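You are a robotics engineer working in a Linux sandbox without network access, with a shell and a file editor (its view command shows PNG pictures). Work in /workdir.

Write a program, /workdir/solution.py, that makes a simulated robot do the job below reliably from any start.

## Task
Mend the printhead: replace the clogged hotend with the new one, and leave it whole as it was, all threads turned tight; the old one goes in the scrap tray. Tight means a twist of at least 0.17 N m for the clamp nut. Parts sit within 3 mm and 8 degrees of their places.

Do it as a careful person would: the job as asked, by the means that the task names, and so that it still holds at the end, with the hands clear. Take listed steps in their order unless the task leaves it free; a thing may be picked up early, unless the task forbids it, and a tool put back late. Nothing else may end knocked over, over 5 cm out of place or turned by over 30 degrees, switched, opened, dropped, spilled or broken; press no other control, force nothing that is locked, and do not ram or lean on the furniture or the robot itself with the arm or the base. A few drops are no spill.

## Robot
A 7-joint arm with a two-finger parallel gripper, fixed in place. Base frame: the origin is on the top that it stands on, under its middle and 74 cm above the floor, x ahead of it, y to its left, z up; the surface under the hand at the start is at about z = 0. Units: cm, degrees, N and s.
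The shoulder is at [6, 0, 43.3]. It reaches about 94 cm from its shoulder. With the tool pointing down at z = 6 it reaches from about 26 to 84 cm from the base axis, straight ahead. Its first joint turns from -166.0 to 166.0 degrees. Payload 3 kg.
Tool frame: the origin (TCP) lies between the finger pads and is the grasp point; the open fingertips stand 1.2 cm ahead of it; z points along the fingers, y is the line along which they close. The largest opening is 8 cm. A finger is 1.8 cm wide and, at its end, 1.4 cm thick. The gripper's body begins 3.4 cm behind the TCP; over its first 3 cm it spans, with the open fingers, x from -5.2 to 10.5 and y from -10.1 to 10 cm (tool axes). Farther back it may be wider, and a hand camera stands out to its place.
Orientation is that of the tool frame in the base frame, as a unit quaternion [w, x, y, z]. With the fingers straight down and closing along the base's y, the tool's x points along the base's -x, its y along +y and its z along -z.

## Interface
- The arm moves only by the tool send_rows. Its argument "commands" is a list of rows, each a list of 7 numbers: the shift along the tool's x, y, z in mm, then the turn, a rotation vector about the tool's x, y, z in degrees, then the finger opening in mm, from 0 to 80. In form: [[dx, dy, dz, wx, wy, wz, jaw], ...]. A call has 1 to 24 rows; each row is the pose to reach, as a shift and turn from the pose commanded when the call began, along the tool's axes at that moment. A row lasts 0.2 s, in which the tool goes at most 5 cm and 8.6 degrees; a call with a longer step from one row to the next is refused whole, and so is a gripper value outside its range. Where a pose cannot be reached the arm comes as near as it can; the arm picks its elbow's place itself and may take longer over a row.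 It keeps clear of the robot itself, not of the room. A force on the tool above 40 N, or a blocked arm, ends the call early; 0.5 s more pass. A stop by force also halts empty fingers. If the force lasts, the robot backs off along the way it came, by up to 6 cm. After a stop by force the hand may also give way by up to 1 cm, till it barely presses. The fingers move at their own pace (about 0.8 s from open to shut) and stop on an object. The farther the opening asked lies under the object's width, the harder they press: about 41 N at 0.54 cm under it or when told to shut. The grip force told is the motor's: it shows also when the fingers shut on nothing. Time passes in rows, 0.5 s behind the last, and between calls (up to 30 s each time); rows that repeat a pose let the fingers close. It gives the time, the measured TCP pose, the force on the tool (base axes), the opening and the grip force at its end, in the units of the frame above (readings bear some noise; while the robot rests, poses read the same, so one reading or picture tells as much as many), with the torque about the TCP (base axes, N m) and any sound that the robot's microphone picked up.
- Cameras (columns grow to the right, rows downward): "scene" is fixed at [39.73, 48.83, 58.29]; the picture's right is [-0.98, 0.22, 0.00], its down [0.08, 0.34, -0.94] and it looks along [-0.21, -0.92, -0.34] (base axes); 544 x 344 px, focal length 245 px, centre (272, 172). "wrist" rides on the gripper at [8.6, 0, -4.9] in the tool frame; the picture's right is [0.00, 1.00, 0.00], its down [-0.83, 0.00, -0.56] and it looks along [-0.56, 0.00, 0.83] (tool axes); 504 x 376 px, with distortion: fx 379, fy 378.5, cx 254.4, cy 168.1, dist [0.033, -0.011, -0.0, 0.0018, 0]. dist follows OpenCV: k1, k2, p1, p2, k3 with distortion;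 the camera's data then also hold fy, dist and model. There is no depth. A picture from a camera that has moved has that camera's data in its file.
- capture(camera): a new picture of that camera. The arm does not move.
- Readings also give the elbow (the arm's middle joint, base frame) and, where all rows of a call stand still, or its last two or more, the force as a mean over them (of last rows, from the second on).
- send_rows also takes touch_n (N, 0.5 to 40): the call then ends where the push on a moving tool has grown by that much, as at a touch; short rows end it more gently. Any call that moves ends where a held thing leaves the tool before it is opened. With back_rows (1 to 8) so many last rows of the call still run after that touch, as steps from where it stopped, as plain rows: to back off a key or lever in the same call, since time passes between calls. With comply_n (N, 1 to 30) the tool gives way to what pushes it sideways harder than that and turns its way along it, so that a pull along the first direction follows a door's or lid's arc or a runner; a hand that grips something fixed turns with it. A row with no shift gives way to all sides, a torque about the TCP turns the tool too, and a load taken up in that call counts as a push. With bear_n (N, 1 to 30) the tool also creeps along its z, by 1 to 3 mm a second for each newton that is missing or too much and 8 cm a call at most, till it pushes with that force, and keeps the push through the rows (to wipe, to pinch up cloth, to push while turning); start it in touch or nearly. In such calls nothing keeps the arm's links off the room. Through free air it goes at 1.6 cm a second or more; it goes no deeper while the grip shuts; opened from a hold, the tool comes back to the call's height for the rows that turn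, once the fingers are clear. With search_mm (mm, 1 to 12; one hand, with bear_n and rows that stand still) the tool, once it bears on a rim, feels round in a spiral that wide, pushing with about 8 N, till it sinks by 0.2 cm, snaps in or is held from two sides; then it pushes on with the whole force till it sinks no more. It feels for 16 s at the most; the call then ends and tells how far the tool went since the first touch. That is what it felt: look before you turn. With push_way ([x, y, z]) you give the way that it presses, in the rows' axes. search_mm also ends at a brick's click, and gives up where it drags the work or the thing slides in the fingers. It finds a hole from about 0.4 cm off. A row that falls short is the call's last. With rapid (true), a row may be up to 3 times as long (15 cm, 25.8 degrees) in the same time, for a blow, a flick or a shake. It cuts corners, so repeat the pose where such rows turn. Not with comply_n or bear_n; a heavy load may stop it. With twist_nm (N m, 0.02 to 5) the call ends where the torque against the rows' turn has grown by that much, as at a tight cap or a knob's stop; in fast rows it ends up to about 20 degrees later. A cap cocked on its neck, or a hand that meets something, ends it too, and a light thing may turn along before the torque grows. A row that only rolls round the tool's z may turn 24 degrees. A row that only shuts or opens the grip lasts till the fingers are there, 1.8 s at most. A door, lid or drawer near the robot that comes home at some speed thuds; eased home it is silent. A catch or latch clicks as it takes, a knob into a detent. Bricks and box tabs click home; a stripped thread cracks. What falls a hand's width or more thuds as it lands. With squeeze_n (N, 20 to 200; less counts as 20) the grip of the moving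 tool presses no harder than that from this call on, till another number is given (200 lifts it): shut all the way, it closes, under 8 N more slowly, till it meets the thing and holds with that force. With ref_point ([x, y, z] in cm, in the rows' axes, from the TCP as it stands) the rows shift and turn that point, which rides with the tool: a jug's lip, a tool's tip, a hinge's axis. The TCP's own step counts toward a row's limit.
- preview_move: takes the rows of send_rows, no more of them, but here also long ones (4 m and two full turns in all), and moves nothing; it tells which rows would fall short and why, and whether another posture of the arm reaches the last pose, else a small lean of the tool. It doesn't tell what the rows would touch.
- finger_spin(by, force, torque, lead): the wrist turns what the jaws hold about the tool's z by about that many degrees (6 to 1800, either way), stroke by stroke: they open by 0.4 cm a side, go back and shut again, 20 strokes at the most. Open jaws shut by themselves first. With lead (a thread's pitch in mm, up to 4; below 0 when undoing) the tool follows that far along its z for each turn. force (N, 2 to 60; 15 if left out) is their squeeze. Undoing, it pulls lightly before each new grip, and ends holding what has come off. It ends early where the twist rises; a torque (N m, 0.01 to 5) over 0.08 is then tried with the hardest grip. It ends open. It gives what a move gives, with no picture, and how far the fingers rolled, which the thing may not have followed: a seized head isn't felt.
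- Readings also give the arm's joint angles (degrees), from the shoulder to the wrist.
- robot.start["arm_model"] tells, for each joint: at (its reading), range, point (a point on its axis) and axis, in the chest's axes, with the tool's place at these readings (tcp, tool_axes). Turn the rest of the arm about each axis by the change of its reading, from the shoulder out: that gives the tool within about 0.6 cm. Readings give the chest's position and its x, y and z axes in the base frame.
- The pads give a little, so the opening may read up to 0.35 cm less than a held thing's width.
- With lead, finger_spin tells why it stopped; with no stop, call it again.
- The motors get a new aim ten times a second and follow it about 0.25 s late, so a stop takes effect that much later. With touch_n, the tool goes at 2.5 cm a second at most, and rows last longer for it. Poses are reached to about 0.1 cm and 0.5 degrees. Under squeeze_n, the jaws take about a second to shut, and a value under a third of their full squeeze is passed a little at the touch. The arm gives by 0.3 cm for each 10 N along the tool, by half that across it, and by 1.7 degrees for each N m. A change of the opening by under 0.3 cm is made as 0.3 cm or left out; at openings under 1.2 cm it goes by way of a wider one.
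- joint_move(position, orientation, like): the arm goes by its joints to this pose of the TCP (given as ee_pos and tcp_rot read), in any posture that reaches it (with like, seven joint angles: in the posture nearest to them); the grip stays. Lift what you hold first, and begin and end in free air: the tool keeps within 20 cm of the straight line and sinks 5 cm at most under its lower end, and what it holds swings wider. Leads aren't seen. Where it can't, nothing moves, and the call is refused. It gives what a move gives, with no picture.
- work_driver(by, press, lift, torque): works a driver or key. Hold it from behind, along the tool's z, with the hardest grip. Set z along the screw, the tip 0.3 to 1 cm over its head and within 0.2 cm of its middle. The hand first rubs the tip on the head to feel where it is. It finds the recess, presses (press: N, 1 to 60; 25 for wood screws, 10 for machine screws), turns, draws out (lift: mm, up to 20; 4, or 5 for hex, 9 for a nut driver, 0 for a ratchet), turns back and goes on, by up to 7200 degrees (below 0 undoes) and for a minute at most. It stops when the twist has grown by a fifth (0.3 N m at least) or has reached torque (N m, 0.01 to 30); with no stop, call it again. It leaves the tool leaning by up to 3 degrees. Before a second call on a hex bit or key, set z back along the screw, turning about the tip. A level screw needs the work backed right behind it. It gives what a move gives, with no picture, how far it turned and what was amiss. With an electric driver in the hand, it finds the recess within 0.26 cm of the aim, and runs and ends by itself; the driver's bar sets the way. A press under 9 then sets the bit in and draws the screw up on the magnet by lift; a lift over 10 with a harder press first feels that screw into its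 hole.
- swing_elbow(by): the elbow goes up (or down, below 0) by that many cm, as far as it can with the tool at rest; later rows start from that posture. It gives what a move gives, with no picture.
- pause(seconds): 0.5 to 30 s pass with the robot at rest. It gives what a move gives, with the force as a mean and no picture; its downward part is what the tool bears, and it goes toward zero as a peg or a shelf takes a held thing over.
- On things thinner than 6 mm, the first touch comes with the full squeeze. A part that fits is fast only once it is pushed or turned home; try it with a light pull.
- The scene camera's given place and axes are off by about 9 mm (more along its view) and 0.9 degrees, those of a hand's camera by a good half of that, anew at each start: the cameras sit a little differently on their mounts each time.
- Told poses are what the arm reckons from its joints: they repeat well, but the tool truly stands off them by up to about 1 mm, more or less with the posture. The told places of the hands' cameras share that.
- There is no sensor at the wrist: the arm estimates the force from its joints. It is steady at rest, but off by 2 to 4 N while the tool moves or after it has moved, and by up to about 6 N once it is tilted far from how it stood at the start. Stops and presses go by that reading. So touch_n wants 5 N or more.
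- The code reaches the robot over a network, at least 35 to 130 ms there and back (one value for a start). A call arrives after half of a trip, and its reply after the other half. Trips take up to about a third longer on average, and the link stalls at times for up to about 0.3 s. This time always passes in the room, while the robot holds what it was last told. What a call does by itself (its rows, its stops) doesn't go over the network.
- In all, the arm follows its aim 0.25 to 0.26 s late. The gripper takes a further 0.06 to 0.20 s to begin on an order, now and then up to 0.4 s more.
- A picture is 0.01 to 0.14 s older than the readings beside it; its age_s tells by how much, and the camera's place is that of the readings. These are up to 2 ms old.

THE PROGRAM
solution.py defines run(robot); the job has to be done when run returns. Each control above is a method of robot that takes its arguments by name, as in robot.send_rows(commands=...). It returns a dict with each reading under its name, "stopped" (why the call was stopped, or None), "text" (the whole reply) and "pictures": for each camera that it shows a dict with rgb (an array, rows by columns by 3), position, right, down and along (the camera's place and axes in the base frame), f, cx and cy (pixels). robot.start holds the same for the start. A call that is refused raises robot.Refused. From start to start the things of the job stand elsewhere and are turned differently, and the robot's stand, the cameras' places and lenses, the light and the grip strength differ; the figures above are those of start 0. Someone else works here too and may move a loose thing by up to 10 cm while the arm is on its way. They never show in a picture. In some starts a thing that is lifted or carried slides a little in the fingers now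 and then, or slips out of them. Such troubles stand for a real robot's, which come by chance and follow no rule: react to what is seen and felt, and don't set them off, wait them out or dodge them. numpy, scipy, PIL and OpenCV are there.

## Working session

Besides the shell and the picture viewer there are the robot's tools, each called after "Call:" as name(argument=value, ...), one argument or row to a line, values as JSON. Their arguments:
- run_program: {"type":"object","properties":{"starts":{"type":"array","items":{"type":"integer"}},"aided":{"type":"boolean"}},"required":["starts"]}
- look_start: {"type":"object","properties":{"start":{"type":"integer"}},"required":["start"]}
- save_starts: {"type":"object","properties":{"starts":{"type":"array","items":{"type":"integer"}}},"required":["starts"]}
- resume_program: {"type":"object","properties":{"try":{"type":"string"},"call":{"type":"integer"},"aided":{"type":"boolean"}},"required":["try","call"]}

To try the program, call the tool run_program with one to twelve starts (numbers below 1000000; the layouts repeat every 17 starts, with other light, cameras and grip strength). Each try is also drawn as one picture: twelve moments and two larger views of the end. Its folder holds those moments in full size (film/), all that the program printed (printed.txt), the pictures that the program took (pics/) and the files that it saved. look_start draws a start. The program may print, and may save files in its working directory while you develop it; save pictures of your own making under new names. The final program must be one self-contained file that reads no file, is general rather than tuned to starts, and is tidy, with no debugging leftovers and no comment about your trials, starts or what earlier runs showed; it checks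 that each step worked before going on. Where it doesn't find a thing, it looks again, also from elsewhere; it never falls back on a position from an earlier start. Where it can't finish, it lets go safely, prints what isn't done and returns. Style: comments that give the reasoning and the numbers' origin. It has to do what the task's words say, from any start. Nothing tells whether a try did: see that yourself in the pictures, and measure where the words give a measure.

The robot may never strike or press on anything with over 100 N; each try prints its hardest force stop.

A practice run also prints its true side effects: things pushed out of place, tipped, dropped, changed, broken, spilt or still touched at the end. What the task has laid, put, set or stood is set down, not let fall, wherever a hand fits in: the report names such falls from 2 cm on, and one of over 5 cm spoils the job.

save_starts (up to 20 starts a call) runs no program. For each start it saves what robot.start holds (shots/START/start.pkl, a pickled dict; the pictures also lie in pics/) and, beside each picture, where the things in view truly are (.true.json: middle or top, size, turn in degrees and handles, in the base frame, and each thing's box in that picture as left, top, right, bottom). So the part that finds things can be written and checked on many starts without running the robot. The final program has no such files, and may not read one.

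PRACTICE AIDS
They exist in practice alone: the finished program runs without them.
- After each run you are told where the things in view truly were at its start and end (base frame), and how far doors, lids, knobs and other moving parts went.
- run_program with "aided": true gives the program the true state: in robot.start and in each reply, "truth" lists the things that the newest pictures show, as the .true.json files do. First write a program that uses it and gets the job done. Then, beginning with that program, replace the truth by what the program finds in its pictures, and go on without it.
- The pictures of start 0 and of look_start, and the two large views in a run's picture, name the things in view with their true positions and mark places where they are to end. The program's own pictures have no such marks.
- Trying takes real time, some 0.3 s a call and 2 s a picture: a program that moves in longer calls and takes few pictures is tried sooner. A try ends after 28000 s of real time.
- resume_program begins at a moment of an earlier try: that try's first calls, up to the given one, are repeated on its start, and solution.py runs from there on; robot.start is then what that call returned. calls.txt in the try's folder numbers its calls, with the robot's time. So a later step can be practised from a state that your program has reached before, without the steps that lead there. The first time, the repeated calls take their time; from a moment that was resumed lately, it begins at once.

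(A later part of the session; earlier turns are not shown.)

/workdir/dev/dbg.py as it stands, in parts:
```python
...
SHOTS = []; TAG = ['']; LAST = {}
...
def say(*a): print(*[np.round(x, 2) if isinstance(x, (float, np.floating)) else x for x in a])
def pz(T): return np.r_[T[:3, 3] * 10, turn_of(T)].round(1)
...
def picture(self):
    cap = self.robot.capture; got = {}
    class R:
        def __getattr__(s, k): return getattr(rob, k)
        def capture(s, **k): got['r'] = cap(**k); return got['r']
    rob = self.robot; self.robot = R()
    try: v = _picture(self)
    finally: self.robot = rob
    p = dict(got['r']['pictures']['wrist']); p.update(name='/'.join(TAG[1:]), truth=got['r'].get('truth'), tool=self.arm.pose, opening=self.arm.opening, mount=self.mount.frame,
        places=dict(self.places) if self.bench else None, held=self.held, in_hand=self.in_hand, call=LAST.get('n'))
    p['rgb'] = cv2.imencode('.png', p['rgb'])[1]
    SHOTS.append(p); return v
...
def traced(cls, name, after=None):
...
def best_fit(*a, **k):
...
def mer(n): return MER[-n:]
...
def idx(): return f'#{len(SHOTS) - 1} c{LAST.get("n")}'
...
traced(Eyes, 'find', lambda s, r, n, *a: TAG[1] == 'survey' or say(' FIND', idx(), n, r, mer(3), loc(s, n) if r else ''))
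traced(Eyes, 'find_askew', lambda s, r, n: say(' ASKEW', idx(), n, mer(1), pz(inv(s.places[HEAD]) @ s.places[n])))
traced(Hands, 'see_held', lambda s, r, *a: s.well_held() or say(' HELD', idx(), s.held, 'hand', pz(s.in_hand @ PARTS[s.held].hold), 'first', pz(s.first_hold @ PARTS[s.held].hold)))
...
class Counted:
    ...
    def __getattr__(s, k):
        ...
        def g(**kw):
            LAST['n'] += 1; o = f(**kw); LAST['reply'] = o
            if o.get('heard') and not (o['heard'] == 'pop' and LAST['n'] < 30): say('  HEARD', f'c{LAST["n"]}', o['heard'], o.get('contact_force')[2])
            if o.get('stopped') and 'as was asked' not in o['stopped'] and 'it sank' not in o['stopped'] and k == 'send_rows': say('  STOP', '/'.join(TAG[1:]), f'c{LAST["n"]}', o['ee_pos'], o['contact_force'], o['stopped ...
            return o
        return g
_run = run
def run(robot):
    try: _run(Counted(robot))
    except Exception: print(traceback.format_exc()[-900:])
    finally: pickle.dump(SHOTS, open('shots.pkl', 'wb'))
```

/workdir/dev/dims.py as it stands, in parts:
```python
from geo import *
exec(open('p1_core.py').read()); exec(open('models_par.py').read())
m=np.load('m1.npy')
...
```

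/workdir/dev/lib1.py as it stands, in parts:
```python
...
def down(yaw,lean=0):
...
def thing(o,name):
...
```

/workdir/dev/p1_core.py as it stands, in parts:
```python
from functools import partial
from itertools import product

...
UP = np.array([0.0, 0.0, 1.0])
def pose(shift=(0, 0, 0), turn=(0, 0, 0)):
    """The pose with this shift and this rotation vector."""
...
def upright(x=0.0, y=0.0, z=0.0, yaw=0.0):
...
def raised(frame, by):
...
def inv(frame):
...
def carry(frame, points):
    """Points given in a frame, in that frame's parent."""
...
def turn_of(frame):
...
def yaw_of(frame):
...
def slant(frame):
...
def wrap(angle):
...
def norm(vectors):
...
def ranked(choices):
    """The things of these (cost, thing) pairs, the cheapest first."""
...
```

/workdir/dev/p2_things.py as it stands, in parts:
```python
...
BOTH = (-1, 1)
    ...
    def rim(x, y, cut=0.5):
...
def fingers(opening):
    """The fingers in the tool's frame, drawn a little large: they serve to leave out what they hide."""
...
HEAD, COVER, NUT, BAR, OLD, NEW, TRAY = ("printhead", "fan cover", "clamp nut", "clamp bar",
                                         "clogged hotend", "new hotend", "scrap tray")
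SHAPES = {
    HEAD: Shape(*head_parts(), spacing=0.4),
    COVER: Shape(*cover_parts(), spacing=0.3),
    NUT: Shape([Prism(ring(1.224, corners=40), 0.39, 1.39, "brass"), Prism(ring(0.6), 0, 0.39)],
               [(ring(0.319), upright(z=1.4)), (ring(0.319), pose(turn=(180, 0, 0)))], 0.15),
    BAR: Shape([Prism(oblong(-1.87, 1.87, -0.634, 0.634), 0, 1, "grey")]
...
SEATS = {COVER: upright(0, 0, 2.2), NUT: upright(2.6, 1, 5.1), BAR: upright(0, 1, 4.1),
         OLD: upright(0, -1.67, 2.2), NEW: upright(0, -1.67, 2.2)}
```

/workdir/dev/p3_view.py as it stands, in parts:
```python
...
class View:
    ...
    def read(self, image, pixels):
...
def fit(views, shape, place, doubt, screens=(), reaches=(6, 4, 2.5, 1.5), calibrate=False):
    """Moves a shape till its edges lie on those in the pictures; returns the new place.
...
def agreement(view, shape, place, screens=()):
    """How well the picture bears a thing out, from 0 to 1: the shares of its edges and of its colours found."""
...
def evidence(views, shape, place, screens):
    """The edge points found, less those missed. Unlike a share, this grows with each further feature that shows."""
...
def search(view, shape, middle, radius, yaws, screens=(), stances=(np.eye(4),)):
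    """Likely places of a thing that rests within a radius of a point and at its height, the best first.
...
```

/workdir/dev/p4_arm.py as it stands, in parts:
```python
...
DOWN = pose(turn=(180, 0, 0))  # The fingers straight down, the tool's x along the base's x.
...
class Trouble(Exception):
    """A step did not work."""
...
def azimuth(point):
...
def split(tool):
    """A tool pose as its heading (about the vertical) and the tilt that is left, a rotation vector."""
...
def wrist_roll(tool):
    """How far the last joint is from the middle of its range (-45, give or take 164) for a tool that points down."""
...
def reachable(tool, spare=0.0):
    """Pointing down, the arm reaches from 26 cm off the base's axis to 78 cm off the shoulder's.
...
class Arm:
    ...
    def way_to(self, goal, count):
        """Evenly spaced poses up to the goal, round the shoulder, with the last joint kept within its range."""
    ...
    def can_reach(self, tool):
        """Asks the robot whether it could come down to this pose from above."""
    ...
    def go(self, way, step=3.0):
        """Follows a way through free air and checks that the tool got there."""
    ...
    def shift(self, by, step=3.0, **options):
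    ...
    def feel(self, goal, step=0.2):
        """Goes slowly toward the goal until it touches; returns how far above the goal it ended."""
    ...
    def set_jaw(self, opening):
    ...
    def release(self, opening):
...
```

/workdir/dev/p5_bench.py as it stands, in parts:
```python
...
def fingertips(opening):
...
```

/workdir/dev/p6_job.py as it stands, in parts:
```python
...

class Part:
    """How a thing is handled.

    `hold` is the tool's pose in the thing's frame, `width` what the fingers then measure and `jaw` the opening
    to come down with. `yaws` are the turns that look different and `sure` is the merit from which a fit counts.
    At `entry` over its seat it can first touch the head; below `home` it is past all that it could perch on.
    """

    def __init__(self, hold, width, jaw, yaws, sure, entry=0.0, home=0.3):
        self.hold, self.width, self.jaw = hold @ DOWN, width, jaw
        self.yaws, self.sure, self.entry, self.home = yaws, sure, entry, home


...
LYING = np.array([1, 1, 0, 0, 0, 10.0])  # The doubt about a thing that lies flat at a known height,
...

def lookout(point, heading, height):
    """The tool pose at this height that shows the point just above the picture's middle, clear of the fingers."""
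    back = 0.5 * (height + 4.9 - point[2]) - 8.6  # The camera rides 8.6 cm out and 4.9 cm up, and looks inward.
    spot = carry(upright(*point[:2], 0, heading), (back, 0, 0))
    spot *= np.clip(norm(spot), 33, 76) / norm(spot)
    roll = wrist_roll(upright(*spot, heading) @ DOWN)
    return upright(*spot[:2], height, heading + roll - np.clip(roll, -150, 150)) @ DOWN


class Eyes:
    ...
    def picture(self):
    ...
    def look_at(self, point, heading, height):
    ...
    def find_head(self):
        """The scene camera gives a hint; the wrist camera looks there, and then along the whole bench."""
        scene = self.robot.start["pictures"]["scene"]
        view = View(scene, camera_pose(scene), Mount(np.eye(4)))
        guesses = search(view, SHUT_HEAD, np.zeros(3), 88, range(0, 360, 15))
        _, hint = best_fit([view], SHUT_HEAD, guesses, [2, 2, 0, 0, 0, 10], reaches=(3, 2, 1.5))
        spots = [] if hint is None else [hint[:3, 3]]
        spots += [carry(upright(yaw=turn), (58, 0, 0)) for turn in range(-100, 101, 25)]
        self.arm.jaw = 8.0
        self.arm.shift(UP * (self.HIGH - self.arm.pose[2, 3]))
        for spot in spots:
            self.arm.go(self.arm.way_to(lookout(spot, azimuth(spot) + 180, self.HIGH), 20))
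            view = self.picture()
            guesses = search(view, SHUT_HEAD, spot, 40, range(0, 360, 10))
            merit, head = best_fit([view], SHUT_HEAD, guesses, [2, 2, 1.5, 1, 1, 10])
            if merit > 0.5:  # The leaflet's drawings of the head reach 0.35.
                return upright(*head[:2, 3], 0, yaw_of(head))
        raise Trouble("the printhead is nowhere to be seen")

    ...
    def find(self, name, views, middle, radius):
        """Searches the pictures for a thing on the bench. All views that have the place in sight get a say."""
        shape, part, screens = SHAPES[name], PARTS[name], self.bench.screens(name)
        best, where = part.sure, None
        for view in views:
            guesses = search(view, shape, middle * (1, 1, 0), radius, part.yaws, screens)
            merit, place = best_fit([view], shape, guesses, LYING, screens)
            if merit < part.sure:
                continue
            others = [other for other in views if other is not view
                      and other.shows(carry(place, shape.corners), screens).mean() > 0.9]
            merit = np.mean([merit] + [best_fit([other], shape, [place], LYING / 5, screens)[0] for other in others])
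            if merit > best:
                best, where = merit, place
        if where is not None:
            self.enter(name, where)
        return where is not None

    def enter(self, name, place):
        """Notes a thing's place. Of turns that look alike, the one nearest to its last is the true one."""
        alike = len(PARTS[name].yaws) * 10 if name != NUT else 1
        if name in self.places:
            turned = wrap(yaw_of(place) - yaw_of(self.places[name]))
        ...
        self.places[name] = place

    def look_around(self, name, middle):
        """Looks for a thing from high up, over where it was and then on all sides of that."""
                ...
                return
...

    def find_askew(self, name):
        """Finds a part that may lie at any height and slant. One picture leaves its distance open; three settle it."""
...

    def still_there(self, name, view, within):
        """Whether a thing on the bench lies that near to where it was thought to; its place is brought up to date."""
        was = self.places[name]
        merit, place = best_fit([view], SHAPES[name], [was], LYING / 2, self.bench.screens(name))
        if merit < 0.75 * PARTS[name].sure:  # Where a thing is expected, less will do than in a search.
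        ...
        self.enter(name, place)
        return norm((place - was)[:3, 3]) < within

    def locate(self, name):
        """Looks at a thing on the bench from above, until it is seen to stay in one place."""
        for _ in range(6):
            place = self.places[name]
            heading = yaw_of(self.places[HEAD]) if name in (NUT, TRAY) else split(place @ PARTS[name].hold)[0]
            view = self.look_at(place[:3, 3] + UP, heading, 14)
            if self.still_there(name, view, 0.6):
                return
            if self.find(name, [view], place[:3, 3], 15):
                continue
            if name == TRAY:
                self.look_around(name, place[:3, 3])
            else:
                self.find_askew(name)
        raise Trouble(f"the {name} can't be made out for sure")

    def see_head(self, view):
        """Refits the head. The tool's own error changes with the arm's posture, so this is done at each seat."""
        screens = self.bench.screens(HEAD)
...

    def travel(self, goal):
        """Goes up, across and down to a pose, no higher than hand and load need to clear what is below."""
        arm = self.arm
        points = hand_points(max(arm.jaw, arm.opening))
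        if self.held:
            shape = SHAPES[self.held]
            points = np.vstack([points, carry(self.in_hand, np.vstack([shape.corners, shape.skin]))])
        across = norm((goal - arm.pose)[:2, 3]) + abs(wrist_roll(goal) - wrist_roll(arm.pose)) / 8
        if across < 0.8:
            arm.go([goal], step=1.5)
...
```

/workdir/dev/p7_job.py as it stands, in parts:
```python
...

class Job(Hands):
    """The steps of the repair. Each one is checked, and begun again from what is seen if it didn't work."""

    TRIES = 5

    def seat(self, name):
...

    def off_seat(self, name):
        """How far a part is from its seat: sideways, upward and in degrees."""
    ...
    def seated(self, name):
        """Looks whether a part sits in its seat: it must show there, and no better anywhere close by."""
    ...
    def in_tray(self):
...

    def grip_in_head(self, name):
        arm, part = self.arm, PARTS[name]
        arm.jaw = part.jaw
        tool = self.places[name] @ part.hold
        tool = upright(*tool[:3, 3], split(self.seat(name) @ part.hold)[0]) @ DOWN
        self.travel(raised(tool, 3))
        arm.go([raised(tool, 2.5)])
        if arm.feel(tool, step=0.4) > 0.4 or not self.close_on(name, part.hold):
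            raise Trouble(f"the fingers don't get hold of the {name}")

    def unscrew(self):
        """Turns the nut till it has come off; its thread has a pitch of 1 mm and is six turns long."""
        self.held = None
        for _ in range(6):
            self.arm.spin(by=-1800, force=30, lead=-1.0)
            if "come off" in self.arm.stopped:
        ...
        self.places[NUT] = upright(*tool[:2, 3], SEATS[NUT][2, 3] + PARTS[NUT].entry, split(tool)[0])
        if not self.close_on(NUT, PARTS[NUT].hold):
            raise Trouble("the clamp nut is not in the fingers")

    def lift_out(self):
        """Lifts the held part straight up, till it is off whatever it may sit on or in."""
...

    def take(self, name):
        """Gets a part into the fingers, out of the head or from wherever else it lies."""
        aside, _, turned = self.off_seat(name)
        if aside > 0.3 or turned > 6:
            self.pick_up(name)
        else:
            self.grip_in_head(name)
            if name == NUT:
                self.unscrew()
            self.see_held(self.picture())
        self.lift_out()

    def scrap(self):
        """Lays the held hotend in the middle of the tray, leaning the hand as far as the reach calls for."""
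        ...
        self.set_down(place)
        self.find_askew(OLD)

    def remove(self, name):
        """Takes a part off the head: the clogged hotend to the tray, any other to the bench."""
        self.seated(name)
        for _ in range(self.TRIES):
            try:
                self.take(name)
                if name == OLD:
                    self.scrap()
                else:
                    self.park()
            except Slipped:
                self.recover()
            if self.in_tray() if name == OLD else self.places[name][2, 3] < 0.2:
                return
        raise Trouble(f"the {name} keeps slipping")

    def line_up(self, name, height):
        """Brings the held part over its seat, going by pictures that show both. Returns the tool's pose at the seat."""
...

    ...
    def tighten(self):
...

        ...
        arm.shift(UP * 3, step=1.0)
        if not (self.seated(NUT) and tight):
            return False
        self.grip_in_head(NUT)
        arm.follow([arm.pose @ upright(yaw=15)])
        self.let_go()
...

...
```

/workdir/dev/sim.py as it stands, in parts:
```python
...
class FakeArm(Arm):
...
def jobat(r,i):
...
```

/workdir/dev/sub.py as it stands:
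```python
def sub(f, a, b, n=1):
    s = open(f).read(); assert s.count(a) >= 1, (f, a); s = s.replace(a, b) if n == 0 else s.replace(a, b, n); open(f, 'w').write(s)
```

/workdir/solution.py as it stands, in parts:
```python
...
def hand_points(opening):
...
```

```bash
cd /workdir/dev
python3 - <<'EOF'
from sub import sub
f='p6_job.py'; s=open(f).read()
a=s.index('class Part:'); b=s.index('def lookout')
s=s[:a]+'''# A way to hold a thing: the tool's pose in its frame, what the fingers then measure, and the opening to come with.
Grip = namedtuple("Grip", "hold width jaw")


class Part:
    """How a thing is recognised and handled.

    `grips` has the usual grip first, then those for turning it over. `yaws` are the turns that look different,
    `stances` the ways it can rest, and `twins` the turns that keep its outline. From `sure` on a fit's merit counts.
    At `entry` over its seat it can first touch the head; below `home` it is past all that it could perch on.
    """

    def __init__(self, grips, yaws, sure, stances=(), twins=(), entry=0.0, home=0.3):
        self.grips, self.yaws, self.sure, self.entry, self.home = grips, yaws, sure, entry, home
        self.stances, self.twins = [np.eye(4), *stances], [np.eye(4), *twins]
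        self.hold, self.width, self.jaw = grips[0]


def turns_about(height, turns):
    return [pose((0, 0, height), turn) @ upright(z=-height) for turn in turns]


def hotend(jaw, sure):
    return Part([Grip(upright(0, 0.4, 1.9, -90) @ DOWN, 2.08, jaw)], range(0, 360, 10), sure,
                twins=turns_about(1.1, [(0, 90, 0), (0, 180, 0), (0, -90, 0)]), entry=2.0)


# The fingertips reach 1.2 cm past the tool's origin; each usual grip leaves them 3 mm or more over what lies beneath.
# Hotends are held by the fins, with the nozzle toward the camera; the bar a little off its middle, clear of the stud.
# To be turned over, the cover is held by a corner, where its walls are whole and the hand can swing round it.
HALF_TURNS = 180 * np.eye(3)
PARTS = {
    COVER: Part([Grip(upright(0, 0, 3.9) @ DOWN, 5.55, 7.4),
                 *(Grip(upright(s * 3.4, 0, z), 5.55, 7.4) for s in BOTH for z in (1.2, 3.7)),
                 *(Grip(pose((s * 3.7, t * 1.8, 2.445), (90, 0, 0)), 4.85, 7.0) for s in BOTH for t in BOTH)],
                range(0, 180, 10), 0.55, [pose((0, 2.445, 2.76), (90, 0, 0)), pose((-2.445, 0, 4.58), (0, 90, 0))],
                turns_about(2.445, HALF_TURNS), entry=0.9),
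    NUT: Part([Grip(upright(0, 0, 1.55) @ DOWN, 2.42, 4.0), Grip(upright(0, 0, 0.89), 2.42, 4.0)],
              [0], 0.5, [upright(yaw=yaw) @ pose((-0.89, 0, 1.224), (0, 90, 0)) for yaw in range(0, 180, 15)],
              turns_about(0.89, HALF_TURNS[:1]), entry=1.1, home=0.9),
    BAR: Part([Grip(upright(-0.5, 0, 1.5) @ DOWN, 1.25, 3.0), Grip(upright(0, 0, 0.5, 90), 6.7, 8.0)],
              range(0, 180, 10), 0.45, [pose((0, 0.5, 0.762), (90, 0, 0))], turns_about(0.5, HALF_TURNS), entry=2.1),
    OLD: hotend(3.6, 0.33),
    NEW: hotend(3.8, 0.36),
    TRAY: Part([Grip(DOWN, 0, 0)], range(0, 180, 10), 0.5, twins=[upright(yaw=180)]),
}
ASKEW = np.array([1, 1, 1, 15, 15, 15.0])  # The doubt about a thing that may lie anyhow.


def lying(place):
    """The doubt about a thing that can only slide and turn on what it rests on, in its own axes."""
    up = np.abs(place[2, :3]).round()
    return np.r_[1 - up, 10 * up]


def foot(name, place):
    return carry(place, SHAPES[name].corners)[:, 2].min()


def middle_of(name, place):
    corners = SHAPES[name].corners
    return carry(place, (corners.min(0) + corners.max(0)) / 2)


'''+s[b:]
s=s.replace('''            self.arm.go(self.arm.way_to(lookout(spot, azimuth(spot) + 180, self.HIGH), 20))
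''','''            self.arm.swing(lookout(spot, azimuth(spot) + 180, self.HIGH))
''')
s=s.replace('''best_fit([view], shape, guesses, LYING, screens)''','''best_fit([view], shape, guesses, lying(np.eye(4)), screens)''')
s=s.replace('''[place], LYING / 5, screens)''','''[place], lying(place) / 5, screens)''')
s=s.replace('''[was], LYING / 2,''','''[was], lying(was) / 2,''')
s=s.replace('"""Searches the pictures for a thing on the bench.','"""Searches the pictures for a thing that stands on the bench.')
a=s.index('    def enter('); b=s.index('    def look_around')
s=s[:a]+'''    def enter(self, name, place, views=()):
        """Notes a thing's place, as the likeliest of its twins.

        The details in the views count most, some 40 points for the cover's vents. Then a low thing must rest on
        the bench, and should be turned much as it was. Only the cover and the nut have a true top and bottom.
        """
        was, screens = self.places.get(name, place), self.bench.screens(name)

        def likely(twin):
            low = foot(name, twin)
            return (evidence(views, SHAPES[name], twin, screens) - 60 * abs(low) * (low < 0.5)
                    + 4 * np.sum(was[:3, :3] * twin[:3, :3]) + 20 * twin[2, 2] * (name not in (COVER, NUT)))

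        place = max((place @ twin for twin in PARTS[name].twins), key=likely)
        if name == NUT:  # It is round: its x is taken to lie along the head's, or to point up if it is on its rim.
            toward = place[:3, :3].T @ (UP if abs(place[2, 2]) < 0.9 else self.places[HEAD][:3, 0])
            place = place @ upright(yaw=np.degrees(np.arctan2(toward[1], toward[0])))
        if foot(name, place) < 0.2 and slant(place) < 6:
            place = upright(*place[:2, 3], 0, yaw_of(place))
        self.places[name] = place

'''+s[b:]
a=s.index('    def find_askew'); b=s.index('    def still_there')
s=s[:a]+'''    def inspect(self, name, spot, radius):
        """Looks near a spot for a part at any height and slant. One picture leaves its distance open; three settle it."""
        shape, part, screens = SHAPES[name], PARTS[name], self.bench.screens(name)
        head = self.places[HEAD]
        self.arm.jaw = 8.0  # Wide open, the fingers hide least.
        views = [self.look_at(spot, yaw_of(head) + turn, spot[2] + 11 + 0.7 * radius) for turn in (-80, 0, 80)]
        guesses = [self.places[name], head @ SEATS[name]]
        on_head = self.bench.room(self.bench.relief(name, margin=radius), spot[None] * (1, 1, 0)) < 0
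        for view, z in product(views, np.arange(0, 6 if on_head else 1, 1.1)):
            guesses += search(view, shape, np.r_[spot[:2], z], radius, part.yaws, screens, part.stances)[:3]
        merit, place = best_fit(views, shape, guesses, ASKEW, screens)
        if merit < 0.65 * part.sure:  # One view in three may be blocked.
            return False
        self.enter(name, place, views)
        self.enter(name, fit(views, shape, self.places[name], ASKEW / 3, screens, (3, 2, 1.5)), views)
        return True

    def check_on(self, name):
        """Finds exactly how a part lies: where it is thought to be, else in ever wider rounds."""
        if not self.inspect(name, middle_of(name, self.places[name]), 3):
            self.find_fallen(name)

    def find_fallen(self, name):
        last = upright(*self.places[name][:2, 3], 2, yaw_of(self.places[HEAD]))
        for x, y in ((0, 0), (0, -22), (22, 0), (-22, 0), (20, -22), (-20, -22), (0, 18)):
            if (self.inspect(name, carry(last, (x, y, 0)), 16)
                    and self.inspect(name, middle_of(name, self.places[name]), 2)):
                return
        raise Trouble(f"the {name} is nowhere to be seen")

'''+s[b:]
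a=s.index('    def locate('); b=s.index('    def see_head')
s=s[:a]+'''    def locate(self, name):
        """Looks at a loose thing from above, until it is seen to stay in one place."""
        for _ in range(6):
            place = self.places[name]
            spot, standing = middle_of(name, place), np.allclose(place[2], (0, 0, 1, 0))
            heading = split(place @ PARTS[name].hold)[0] if standing else yaw_of(self.places[HEAD])
            view = self.look_at(spot, heading, spot[2] + 13)
            if self.still_there(name, view, 0.6):
                return
            if standing and self.find(name, [view], spot, 15):
                continue
            if name == TRAY:
                self.look_around(name, spot)
            else:
                self.find_fallen(name)
        raise Trouble(f"the {name} can't be made out for sure")

'''+s[b:]
s=s.replace('''        points = hand_points(max(arm.jaw, arm.opening))
''','''        points = np.vstack([BODY, fingertips(max(arm.jaw, arm.opening))])
''')
s=s.replace('''        across = norm((goal - arm.pose)[:2, 3]) + abs(wrist_roll(goal) - wrist_roll(arm.pose)) / 8
''','''        turn = abs(wrist_roll(goal) - wrist_roll(arm.pose)) + 2 * norm(split(goal)[1] - split(arm.pose)[1])
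        across = norm((goal - arm.pose)[:2, 3]) + turn / 8
''')
s=s.replace('''        return norm((place - was)[:3, 3]) < within''','''        return norm((self.places[name] - was)[:3, 3]) < within''')
open(f,'w').write(s)
sub('p1_core.py','from functools import partial\n','from collections import namedtuple\nfrom functools import partial\n')

f='p7_job.py'; s=open(f).read()
b=s.index('class Job(Hands)')
s='''

def squared(tool, place, hold):
    """How a thing sits in the shut fingers: the pads centre it and square it up; its shift along them and pitch stay."""
    off = inv(tool) @ place @ hold
    return pose(off[:3, 3] * (1, 0, 1), (0, np.degrees(np.arctan2(off[0, 2], off[2, 2])), 0)) @ inv(hold)


def landing(name, in_hand):
    """The best way to leave a thing on flat bench from this hold, as (cost, its pose over the spot).

    Upright is best. An overturned cover or nut gets there in two quarter turns, by way of standing on its end.
    The hand's body limits the lean, so the thing may be let go up to 0.8 cm high and 15 degrees short.
    """
    best = np.inf, None
    hand = np.vstack([BODY, fingertips(8)])
    for lean in range(-70, 71, 2):
        tool = DOWN @ pose(turn=(0, lean, 0))
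        place = tool @ in_hand
        short, cost = min((slant(place), 0), (np.degrees(np.arccos(min(abs(place[2, 0]), 1))), 10))
        if short > 15:
            continue
        gap = max(foot(name, place) + 0.15 - carry(tool, hand)[:, 2].min(), 0)
        cost += short / 5 + 3 * gap + abs(lean) / 40
        if gap < 0.8 and cost < best[0]:
            best = cost, pose(np.r_[-middle_of(name, place)[:2], gap - foot(name, place)]) @ place
    return best


class Hands(Eyes):
    """Picks the parts up and puts them down."""

    def __init__(self, robot):
        super().__init__(robot)
        self.grip, self.first_hold = None, None  # The grip in use, and `in_hand` as seen right after it shut.

    def hand_room(self, relief, tool):
        return self.bench.room(relief, carry(tool, BODY))

    def grasps(self, name):
        """Ways to take a thing from where it lies, as (tool pose, grip, room for the hand), the best first.

        The usual grip is best. Where the hand has no room or reach for it, it is turned round or leant.
        The pads always close along a level line, which should be level in the thing too, so as not to wrench it.
        """
        part, place = PARTS[name], self.places[name]
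        relief, floor, found = self.bench.relief(name), foot(name, place), []
        for grip, turn in product(part.grips, range(-180, 180, 30 if name == NUT else 180)):
            usual, grip = grip is part.grips[0], grip._replace(hold=grip.hold @ upright(yaw=turn))
            line, tips = place @ grip.hold, fingertips(grip.jaw)
            if abs(line[2, 1]) > 0.6 or (usual and slant(place) > 45):
                continue
            level = upright(*line[:3, 3], np.degrees(np.arctan2(line[0, 1], -line[1, 1]))) @ DOWN
            for lean in range(-24, 25, 12) if usual else range(-48, 49, 6):
                tool = level @ pose(turn=(0, lean, 0)) @ upright(z=0 if usual else -0.3)
                tool = raised(tool, max(floor + 0.15 - carry(tool, tips)[:, 2].min(), 0))
                if not reachable(tool) or carry(inv(tool) @ place, SHAPES[name].corners)[:, 2].min() < -3.1:
                    continue
                room, tip_room = self.hand_room(relief, tool), self.bench.room(relief, carry(tool, tips))
                cost = (abs(turn) / 180 + abs(lean) / 25 + 2 * (not usual) + 8 * abs(line[2, 1])
                        + (15 - 5 * room) * (room < 0.15) + 3 * max(-tip_room, 0)
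                        + landing(name, self.seated_in(name, tool, grip))[0])
                if cost < np.inf:
                    found.append((cost, (tool, grip, room)))
        return ranked(found)

    def seated_in(self, name, tool, grip):
        in_hand = squared(tool, self.places[name], grip.hold)
        if name == NUT:  # It is round, so the line that the pads close along may be taken as its y.
            in_hand = in_hand @ upright(yaw=np.degrees(np.arctan2(in_hand[1, 0], -in_hand[1, 1])))
        return in_hand

    def close_on(self, name, grip):
        """Grips a thing; true if it is held."""
        if not self.arm.grip(grip.width):
            return False
        self.held, self.grip = name, grip
        self.in_hand = self.first_hold = self.seated_in(name, self.arm.pose, grip)
        if self.well_held():
            self.see_held(self.picture())
            self.first_hold = self.in_hand
        return True

    def see_held(self, view):
        """Measures where along the pads the thing sits. To this camera a slide toward the tips looks the same."""
        name, tool = self.held, self.arm.pose
        shape, screens = SHAPES[name], self.bench.screens(name)
        doubt = np.r_[np.abs(self.in_hand[:3, :3].T).round() @ (0.2, 0.02, 0), 0, 0, 0]
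        shifts = np.array([0, -0.25, 0.25, -0.5, 0.5, -0.8, 0.8])
        places = [fit([view], shape, tool @ upright(x) @ self.in_hand, doubt, screens, (8, 5, 3, 2, 1.5)) for x in shifts]
        merits = [agreement(view, shape, place, screens)[0] for place in places]
        self.places[name] = places[np.argmax(merits - 0.08 * (shifts != 0))]  # A slide has to be plain to count.
        self.in_hand = inv(tool) @ self.places[name]

    def well_held(self):
        """Whether the thing is in the usual hold and hasn't slid. At rest its measured place varies by 0.3 mm."""
        off = self.in_hand @ PARTS[self.held].hold
        return norm(off[:3, 3]) < 0.45 and norm(turn_of(off)) < 3 and norm((self.in_hand - self.first_hold)[:3, 3]) < 0.1

    def let_go(self):
        """Opens the fingers by just enough, and draws them back along their own line."""
        name, self.held = self.held, None
        self.places[name] = self.arm.pose @ self.in_hand
        self.arm.release(self.grip.jaw)
        self.arm.go([self.arm.pose @ upright(z=-4)], step=1.0)

    def lift_out(self):
        """Lifts the held part straight up, till it is off whatever it may sit on or in."""
        name = self.held
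        low = foot(name, self.arm.pose @ self.in_hand)
        by = max(SEATS[name][2, 3] + PARTS[name].entry + 0.7 - low, 0.8) if low > 2 else 1.5
        if not self.arm.shift(UP * by, step=0.25):
            raise Trouble(f"the {name} is stuck")

    def pick_up(self, name):
        """Takes hold of a loose thing. It may be moved while the hand comes, so it is watched to the last."""
        arm, failed, cover_moved = self.arm, 0, name == COVER
        for _ in range(10):
            self.locate(name)
            choices = (choice for choice in self.grasps(name)[:40] if arm.can_reach(choice[0]))
            tool, grip, room = next(islice(choices, failed, None), (None, None, None))
            if tool is None:
                break
            if room < 0.15 and not cover_moved and norm((self.places[COVER] - tool)[:2, 3]) < 16:
                self.pick_up(COVER)
                self.lift_out()
                self.park()
                cover_moved = True
                continue
            grasp, arm.jaw = inv(self.places[name]) @ tool, grip.jaw
            self.travel(raised(tool, 3 + max(-room, 0)))
            if not self.still_there(name, self.picture(), 0.3):
                continue
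            tool = self.places[name] @ grasp
            arm.go([raised(tool, 2.5 + max(-room, 0))])
            if arm.feel(tool, step=0.4 if room > 0.5 else 0.2) < 0.4 and self.close_on(name, grip):
                return
            failed += 1
            arm.release(grip.jaw)
            arm.go([raised(tool, 5)], step=1.0)
            self.check_on(name)
        raise Trouble(f"the {name} can't be picked up")

    def parking(self, name, rest):
        """The nearest place on bare bench where the held thing can be left so, and taken up again.

        Things keep 9 cm apart, for the fingers. The cover is tall enough to meet the hand's body, and a leaning
        hand is wide, so these want 20 cm.
        """
        head, shape, arm = self.places[HEAD], SHAPES[name], self.arm
        ground, relief = self.bench.relief(name, margin=2.5), self.bench.relief(name, margin=1.5)
        wide, choices = name == COVER or slant(rest) > 1.5, []
        for x, y in product(range(-28, 29, 2), range(-32, 11, 2)):
            spot = head @ upright(x, y)
            cost = norm((x, y)) / 2 + norm((spot - arm.pose)[:2, 3]) / 2
            for other, place in self.places.items():
                if other != name and place[2, 3] < 6 * (other == COVER) + 1.5:
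                    cost += 3 * max((20 if wide or other == COVER else 9) - norm((spot - place)[:2, 3]), 0)
            for turn in range(0, 360, 30):
                swing = wrap(yaw_of(spot) + turn - split(arm.pose)[0])
                choices.append((cost + abs(swing) / 15, spot @ upright(yaw=turn) @ rest))
        for place in ranked(choices):
            tools = [place @ inv(self.in_hand)] + [place @ PARTS[name].hold] * int(slant(rest) < 20)
            if (all(reachable(tool, spare=4) for tool in tools)
                    and self.bench.room(ground, carry(place, shape.corners) * (1, 1, 0)) >= 0
                    and all(self.hand_room(relief, tool) > 0.1 for tool in tools)
                    and all(arm.can_reach(tool) for tool in tools)):
                return place
        raise Trouble(f"there is no free spot for the {name}")

    def set_down(self, place, beyond=1.0):
        """Lowers the held thing to this place, or up to `beyond` lower, until it is felt to stand, and lets go.

        It may have slid down in the fingers, so the last 1.5 cm are made by feel.
        """
        tool = place @ inv(self.in_hand)
        self.travel(raised(tool, 1.5))
        if self.arm.feel(raised(tool, -beyond)) - beyond > 1.2:
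            raise Trouble(f"something is in the way of the {self.held}")
        self.let_go()

    def park(self):
        """Leaves the held thing on the bench; true if it stands there upright."""
        name = self.held
        _, rest = landing(name, self.in_hand)
        if rest is None:
            raise Trouble(f"the {name} can't be set down from this hold")
        place = self.parking(name, rest)
        if slant(rest) < 1.5 and foot(name, rest) < 0.05:
            self.set_down(place)
            self.places[name] = upright(*place[:2, 3], 0, yaw_of(place))
            self.locate(name)
        else:
            self.set_down(place, beyond=0.0)
            self.check_on(name)
        return slant(self.places[name]) < 6

    def recover(self):
        """After a slip: sets down whatever the fingers still pinch, and finds where the part has come to lie."""
        arm, name = self.arm, self.held
        self.places[name], self.held = arm.pose @ self.in_hand, None
        arm.set_jaw(0.0)
        if arm.opening > 0.3:
            arm.feel(raised(arm.pose, 1.5 - arm.pose[2, 3]))
            arm.release(self.grip.jaw)
        arm.shift(UP * 8, step=1.0)
        self.find_fallen(name)


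'''+s[b:]
s=s.replace("seated_in(","in_grip(")
s=s.replace("            self.find_askew(name)\n            aside","            self.check_on(name)\n            aside").replace("self.find_askew(OLD)","self.check_on(OLD)")
a=s.index('    def grip_in_head'); b=s.index('    def unscrew')
s=s[:a]+'''    def grip_in_head(self, name):
        """Grips a part that is in or just over its seat; true if it is held."""
        arm, part = self.arm, PARTS[name]
        arm.jaw = part.jaw
        tool = upright(*(self.places[name] @ part.hold)[:3, 3], split(self.seat(name) @ part.hold)[0]) @ DOWN
        self.travel(raised(tool, 3))
        arm.go([raised(tool, 2.5)])
        if arm.feel(tool, step=0.4) < 0.4 and self.close_on(name, part.grips[0]):
            return True
        arm.release(part.jaw)
        arm.go([raised(tool, 5)], step=1.0)
        self.check_on(name)
        return False

'''+s[b:]
s=s.replace("self.close_on(NUT, PARTS[NUT].hold)","self.close_on(NUT, PARTS[NUT].grips[0])")
a=s.index('    def lift_out', s.index('class Job')); b=s.index('    def scrap')
s=s[:a]+'''    def take(self, name):
        """Gets a part into the fingers, out of the head or from wherever else it lies."""
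        aside, _, turned = self.off_seat(name)
        if aside > 0.3 or turned > 6 or not self.grip_in_head(name):
            self.pick_up(name)
        if name == NUT and self.off_seat(NUT)[0] < 0.3:
            self.unscrew()
        self.lift_out()

'''+s[b:]
a=s.index('    def remove'); b=s.index('    def line_up')
s=s[:a]+'''    def remove(self, name):
        """Takes a part off the head: the clogged hotend to the tray, any other to the bench."""
        self.seated(name)
        for _ in range(self.TRIES):
            try:
                self.take(name)
                if name == OLD:
                    self.scrap()
                elif self.park():
                    return
            except Slipped:
                self.recover()
            if name == OLD and self.in_tray():
                return
        raise Trouble(f"the {name} doesn't stay where it is put")

'''+s[b:]
s=s.replace("TRIES = 5","TRIES = 8")
s=s.replace('''        if not (self.seated(NUT) and tight):
            return False
        self.grip_in_head(NUT)
''','''        if not (self.seated(NUT) and tight and self.grip_in_head(NUT)):
            return False
''')
open(f,'w').write(s)
sub('p1_core.py','from itertools import product','from itertools import islice, product')
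# dbg
sub('dbg.py',"traced(Eyes, 'find_askew', lambda s, r, n: say(' ASKEW', idx(), n, mer(1), pz(inv(s.places[HEAD]) @ s.places[n])))",
 "traced(Eyes, 'inspect', lambda s, r, n, *a: (r and 'scrap' in TAG) or say(' INSPECT', idx(), n, r, a[1], mer(1), (inv(s.places[HEAD]) @ np.r_[middle_of(n, s.places[n]), 1])[:3].round(1), 'up', s.places[n][2, :3], 'foot', foot(n, s.places[n])))\ntraced(Hands, 'close_on', lambda s, r, n, g: (r and s.well_held()) or say(' GRIP', idx(), n, r, s.arm.opening, 'lean', split(s.arm.pose)[1].round(0), g.hold[:3, 3]))")
sub('dbg.py',"call=LAST.get('n'))","call=LAST.get('n'), joints=got['r']['joint angles'])")
sub('dbg.py',"    finally: pickle.dump(SHOTS","    finally: say('twist', np.abs([p['joints'] for p in SHOTS]).max(0)[[2, 4]]); pickle.dump(SHOTS")
sub('dbg.py',"LAST['n'] += 1; o = f(**kw)","LAST['n'] += 1; o = f(**kw)\n            if k == 'preview_move':\n                if 'fall short' in o['text']: say('  PREVIEW', TAG[-1], o['text'][:130])\n                return o\n            if 'out of reach' in o['text']: say('  REACH', '/'.join(TAG[1:]), o['ee_pos'], o['joint angles'], [l for l in o['text'].split('\\n') if 'out of reach' in l])\n            pass")
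EOF
./mk.sh dbg.py; python3 - <<'EOF'
from sim import *
FakeArm.can_reach=lambda s,t: True
j,S=jobat('017_start45',12)
import time
base=j.places[HEAD]@upright(0,-20,0,20)
for n in (COVER,NUT,BAR,NEW):
  for st in PARTS[n].stances[:3 if n==COVER else 2]:
    for tw in PARTS[n].twins[:2]:
        keep=dict(j.places); P=base@st@tw; P=raised(P,-foot(n,P)); j.places[n]=P
        t=time.time(); G=j.grasps(n)
        if not G: print(n,P[2,:3],'none'); continue
        tool,g,room=G[0]; ih=j.in_grip(n,tool,g); c,rest=landing(n,ih)
        j.in_hand=ih; j.held=n; j.arm.pose=tool; pl=j.parking(n,rest)
        print(n,P[2,:3].round(1),len(G),'pick',tool[2,3].round(2),split(tool)[1].round(0),g.hold[:3,3],round(room,1),'| land',round(c,1),rest[2,:3],foot(n,rest).round(2),split(pl@inv(ih))[1].round(0),(inv(j.places[HEAD])@pl)[:2,3].round(0),round(time.time()-t,1))
        j.bench.places=keep; j.held=None
EOF
```

```text
fan cover [0. 0. 1.] 31 pick 3.9 [-0.  0.  0.] [0.  0.  3.9] 7.3 | land 0.0 [0. 0. 1.] -0.0 [-0.  0. -0.] [  0. -20.] 0.8
fan cover [ 0.  0. -1.] 18 pick 4.97 [-0. 24. -0.] [3.4 0.  1.2] 3.8 | land 11.6 [1. 0. 0.] 0.0 [ -0. -66.  -0.] [  1. -21.] 0.8
fan cover [0. 1. 0.] 18 pick 4.83 [ -0. -24.  -0.] [-3.7   1.8   2.44] 5.8 | land 11.6 [-1. -0.  0.] 0.0 [-0. 66. -0.] [ -5. -17.] 0.8
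fan cover [ 0. -1. -0.] 18 pick 4.83 [ -0. -24.  -0.] [-3.7  -1.8   2.44] 5.8 | land 11.6 [-1. -0. -0.] 0.0 [-0. 66. -0.] [ -3. -23.] 0.8
fan cover [-1.  0.  0.] 92 pick 8.25 [-0. 24. -0.] [-3.4  0.   3.7] 7.1 | land 1.6 [ 0. -0.  1.] -0.0 [ -0. -66.  -0.] [  2. -20.] 0.9
fan cover [-1.  0. -0.] 92 pick 8.18 [ -0. -48.  -0.] [-3.4  0.   3.7] 6.6 | land 1.7 [-0.03  0.    1.  ] 0.09 [-0. 40. -0.] [ -2. -20.] 0.9
clamp nut [0. 0. 1.] 220 pick 1.64 [ -0. -30.  -0.] [0.   0.   0.89] 0.4 | land 0.8 [ 0. -0.  1.] 0.0 [ -0. -30.  -0.] [-16.  -6.] 1.2
clamp nut [ 0.  0. -1.] 60 pick 1.61 [-0. 24.  0.] [0.   0.   0.89] -0.3 | land 15.5 [-0.97 -0.   -0.24] 0.46 [ -0. -52.   0.] [-18. -15.] 0.9
clamp nut [-1.  0.  0.] 51 pick 1.65 [ -0. -36.  -0.] [0.   0.   0.89] -1.0 | land 10.9 [-1. -0.  0.] 0.0 [ -0. -36.  -0.] [-17. -24.] 0.8
clamp nut [-1.  0. -0.] 48 pick 1.62 [ -0. -48.  -0.] [0.   0.   0.89] -0.9 | land 5.8 [ 0.24 -0.    0.97] 0.76 [-0. 28. -0.] [-16. -24.] 0.8
clamp bar [0. 0. 1.] 37 pick 1.61 [ -0. -24.  -0.] [-0.5  0.   1.5] -1.1 | land 0.6 [-0. -0.  1.] 0.0 [ -0. -24.  -0.] [-18. -12.] 0.8
clamp bar [ 0.  0. -1.] none
clamp bar [0. 1. 0.] 4 pick 1.64 [-0. 30. -0.] [0.  0.  0.5] -1.3 | land 5.8 [-0.    0.24  0.97] 0.6 [ -0. -46.   0.] [-18. -16.] 0.8
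clamp bar [ 0. -1. -0.] 4 pick 1.64 [-0. 30.  0.] [0.  0.  0.5] -5.5 | land 5.8 [ 0.   -0.24  0.97] 0.6 [ -0. -46.   0.] [-18. -16.] 0.8
new hotend [0. 0. 1.] 10 pick 1.85 [-0. 24.  0.] [0.  0.4 1.9] -1.2 | land 0.6 [-0. -0.  1.] 0.0 [-0. 24. -0.] [-16.  -6.] 0.7
new hotend [-1.  0.  0.] none
```

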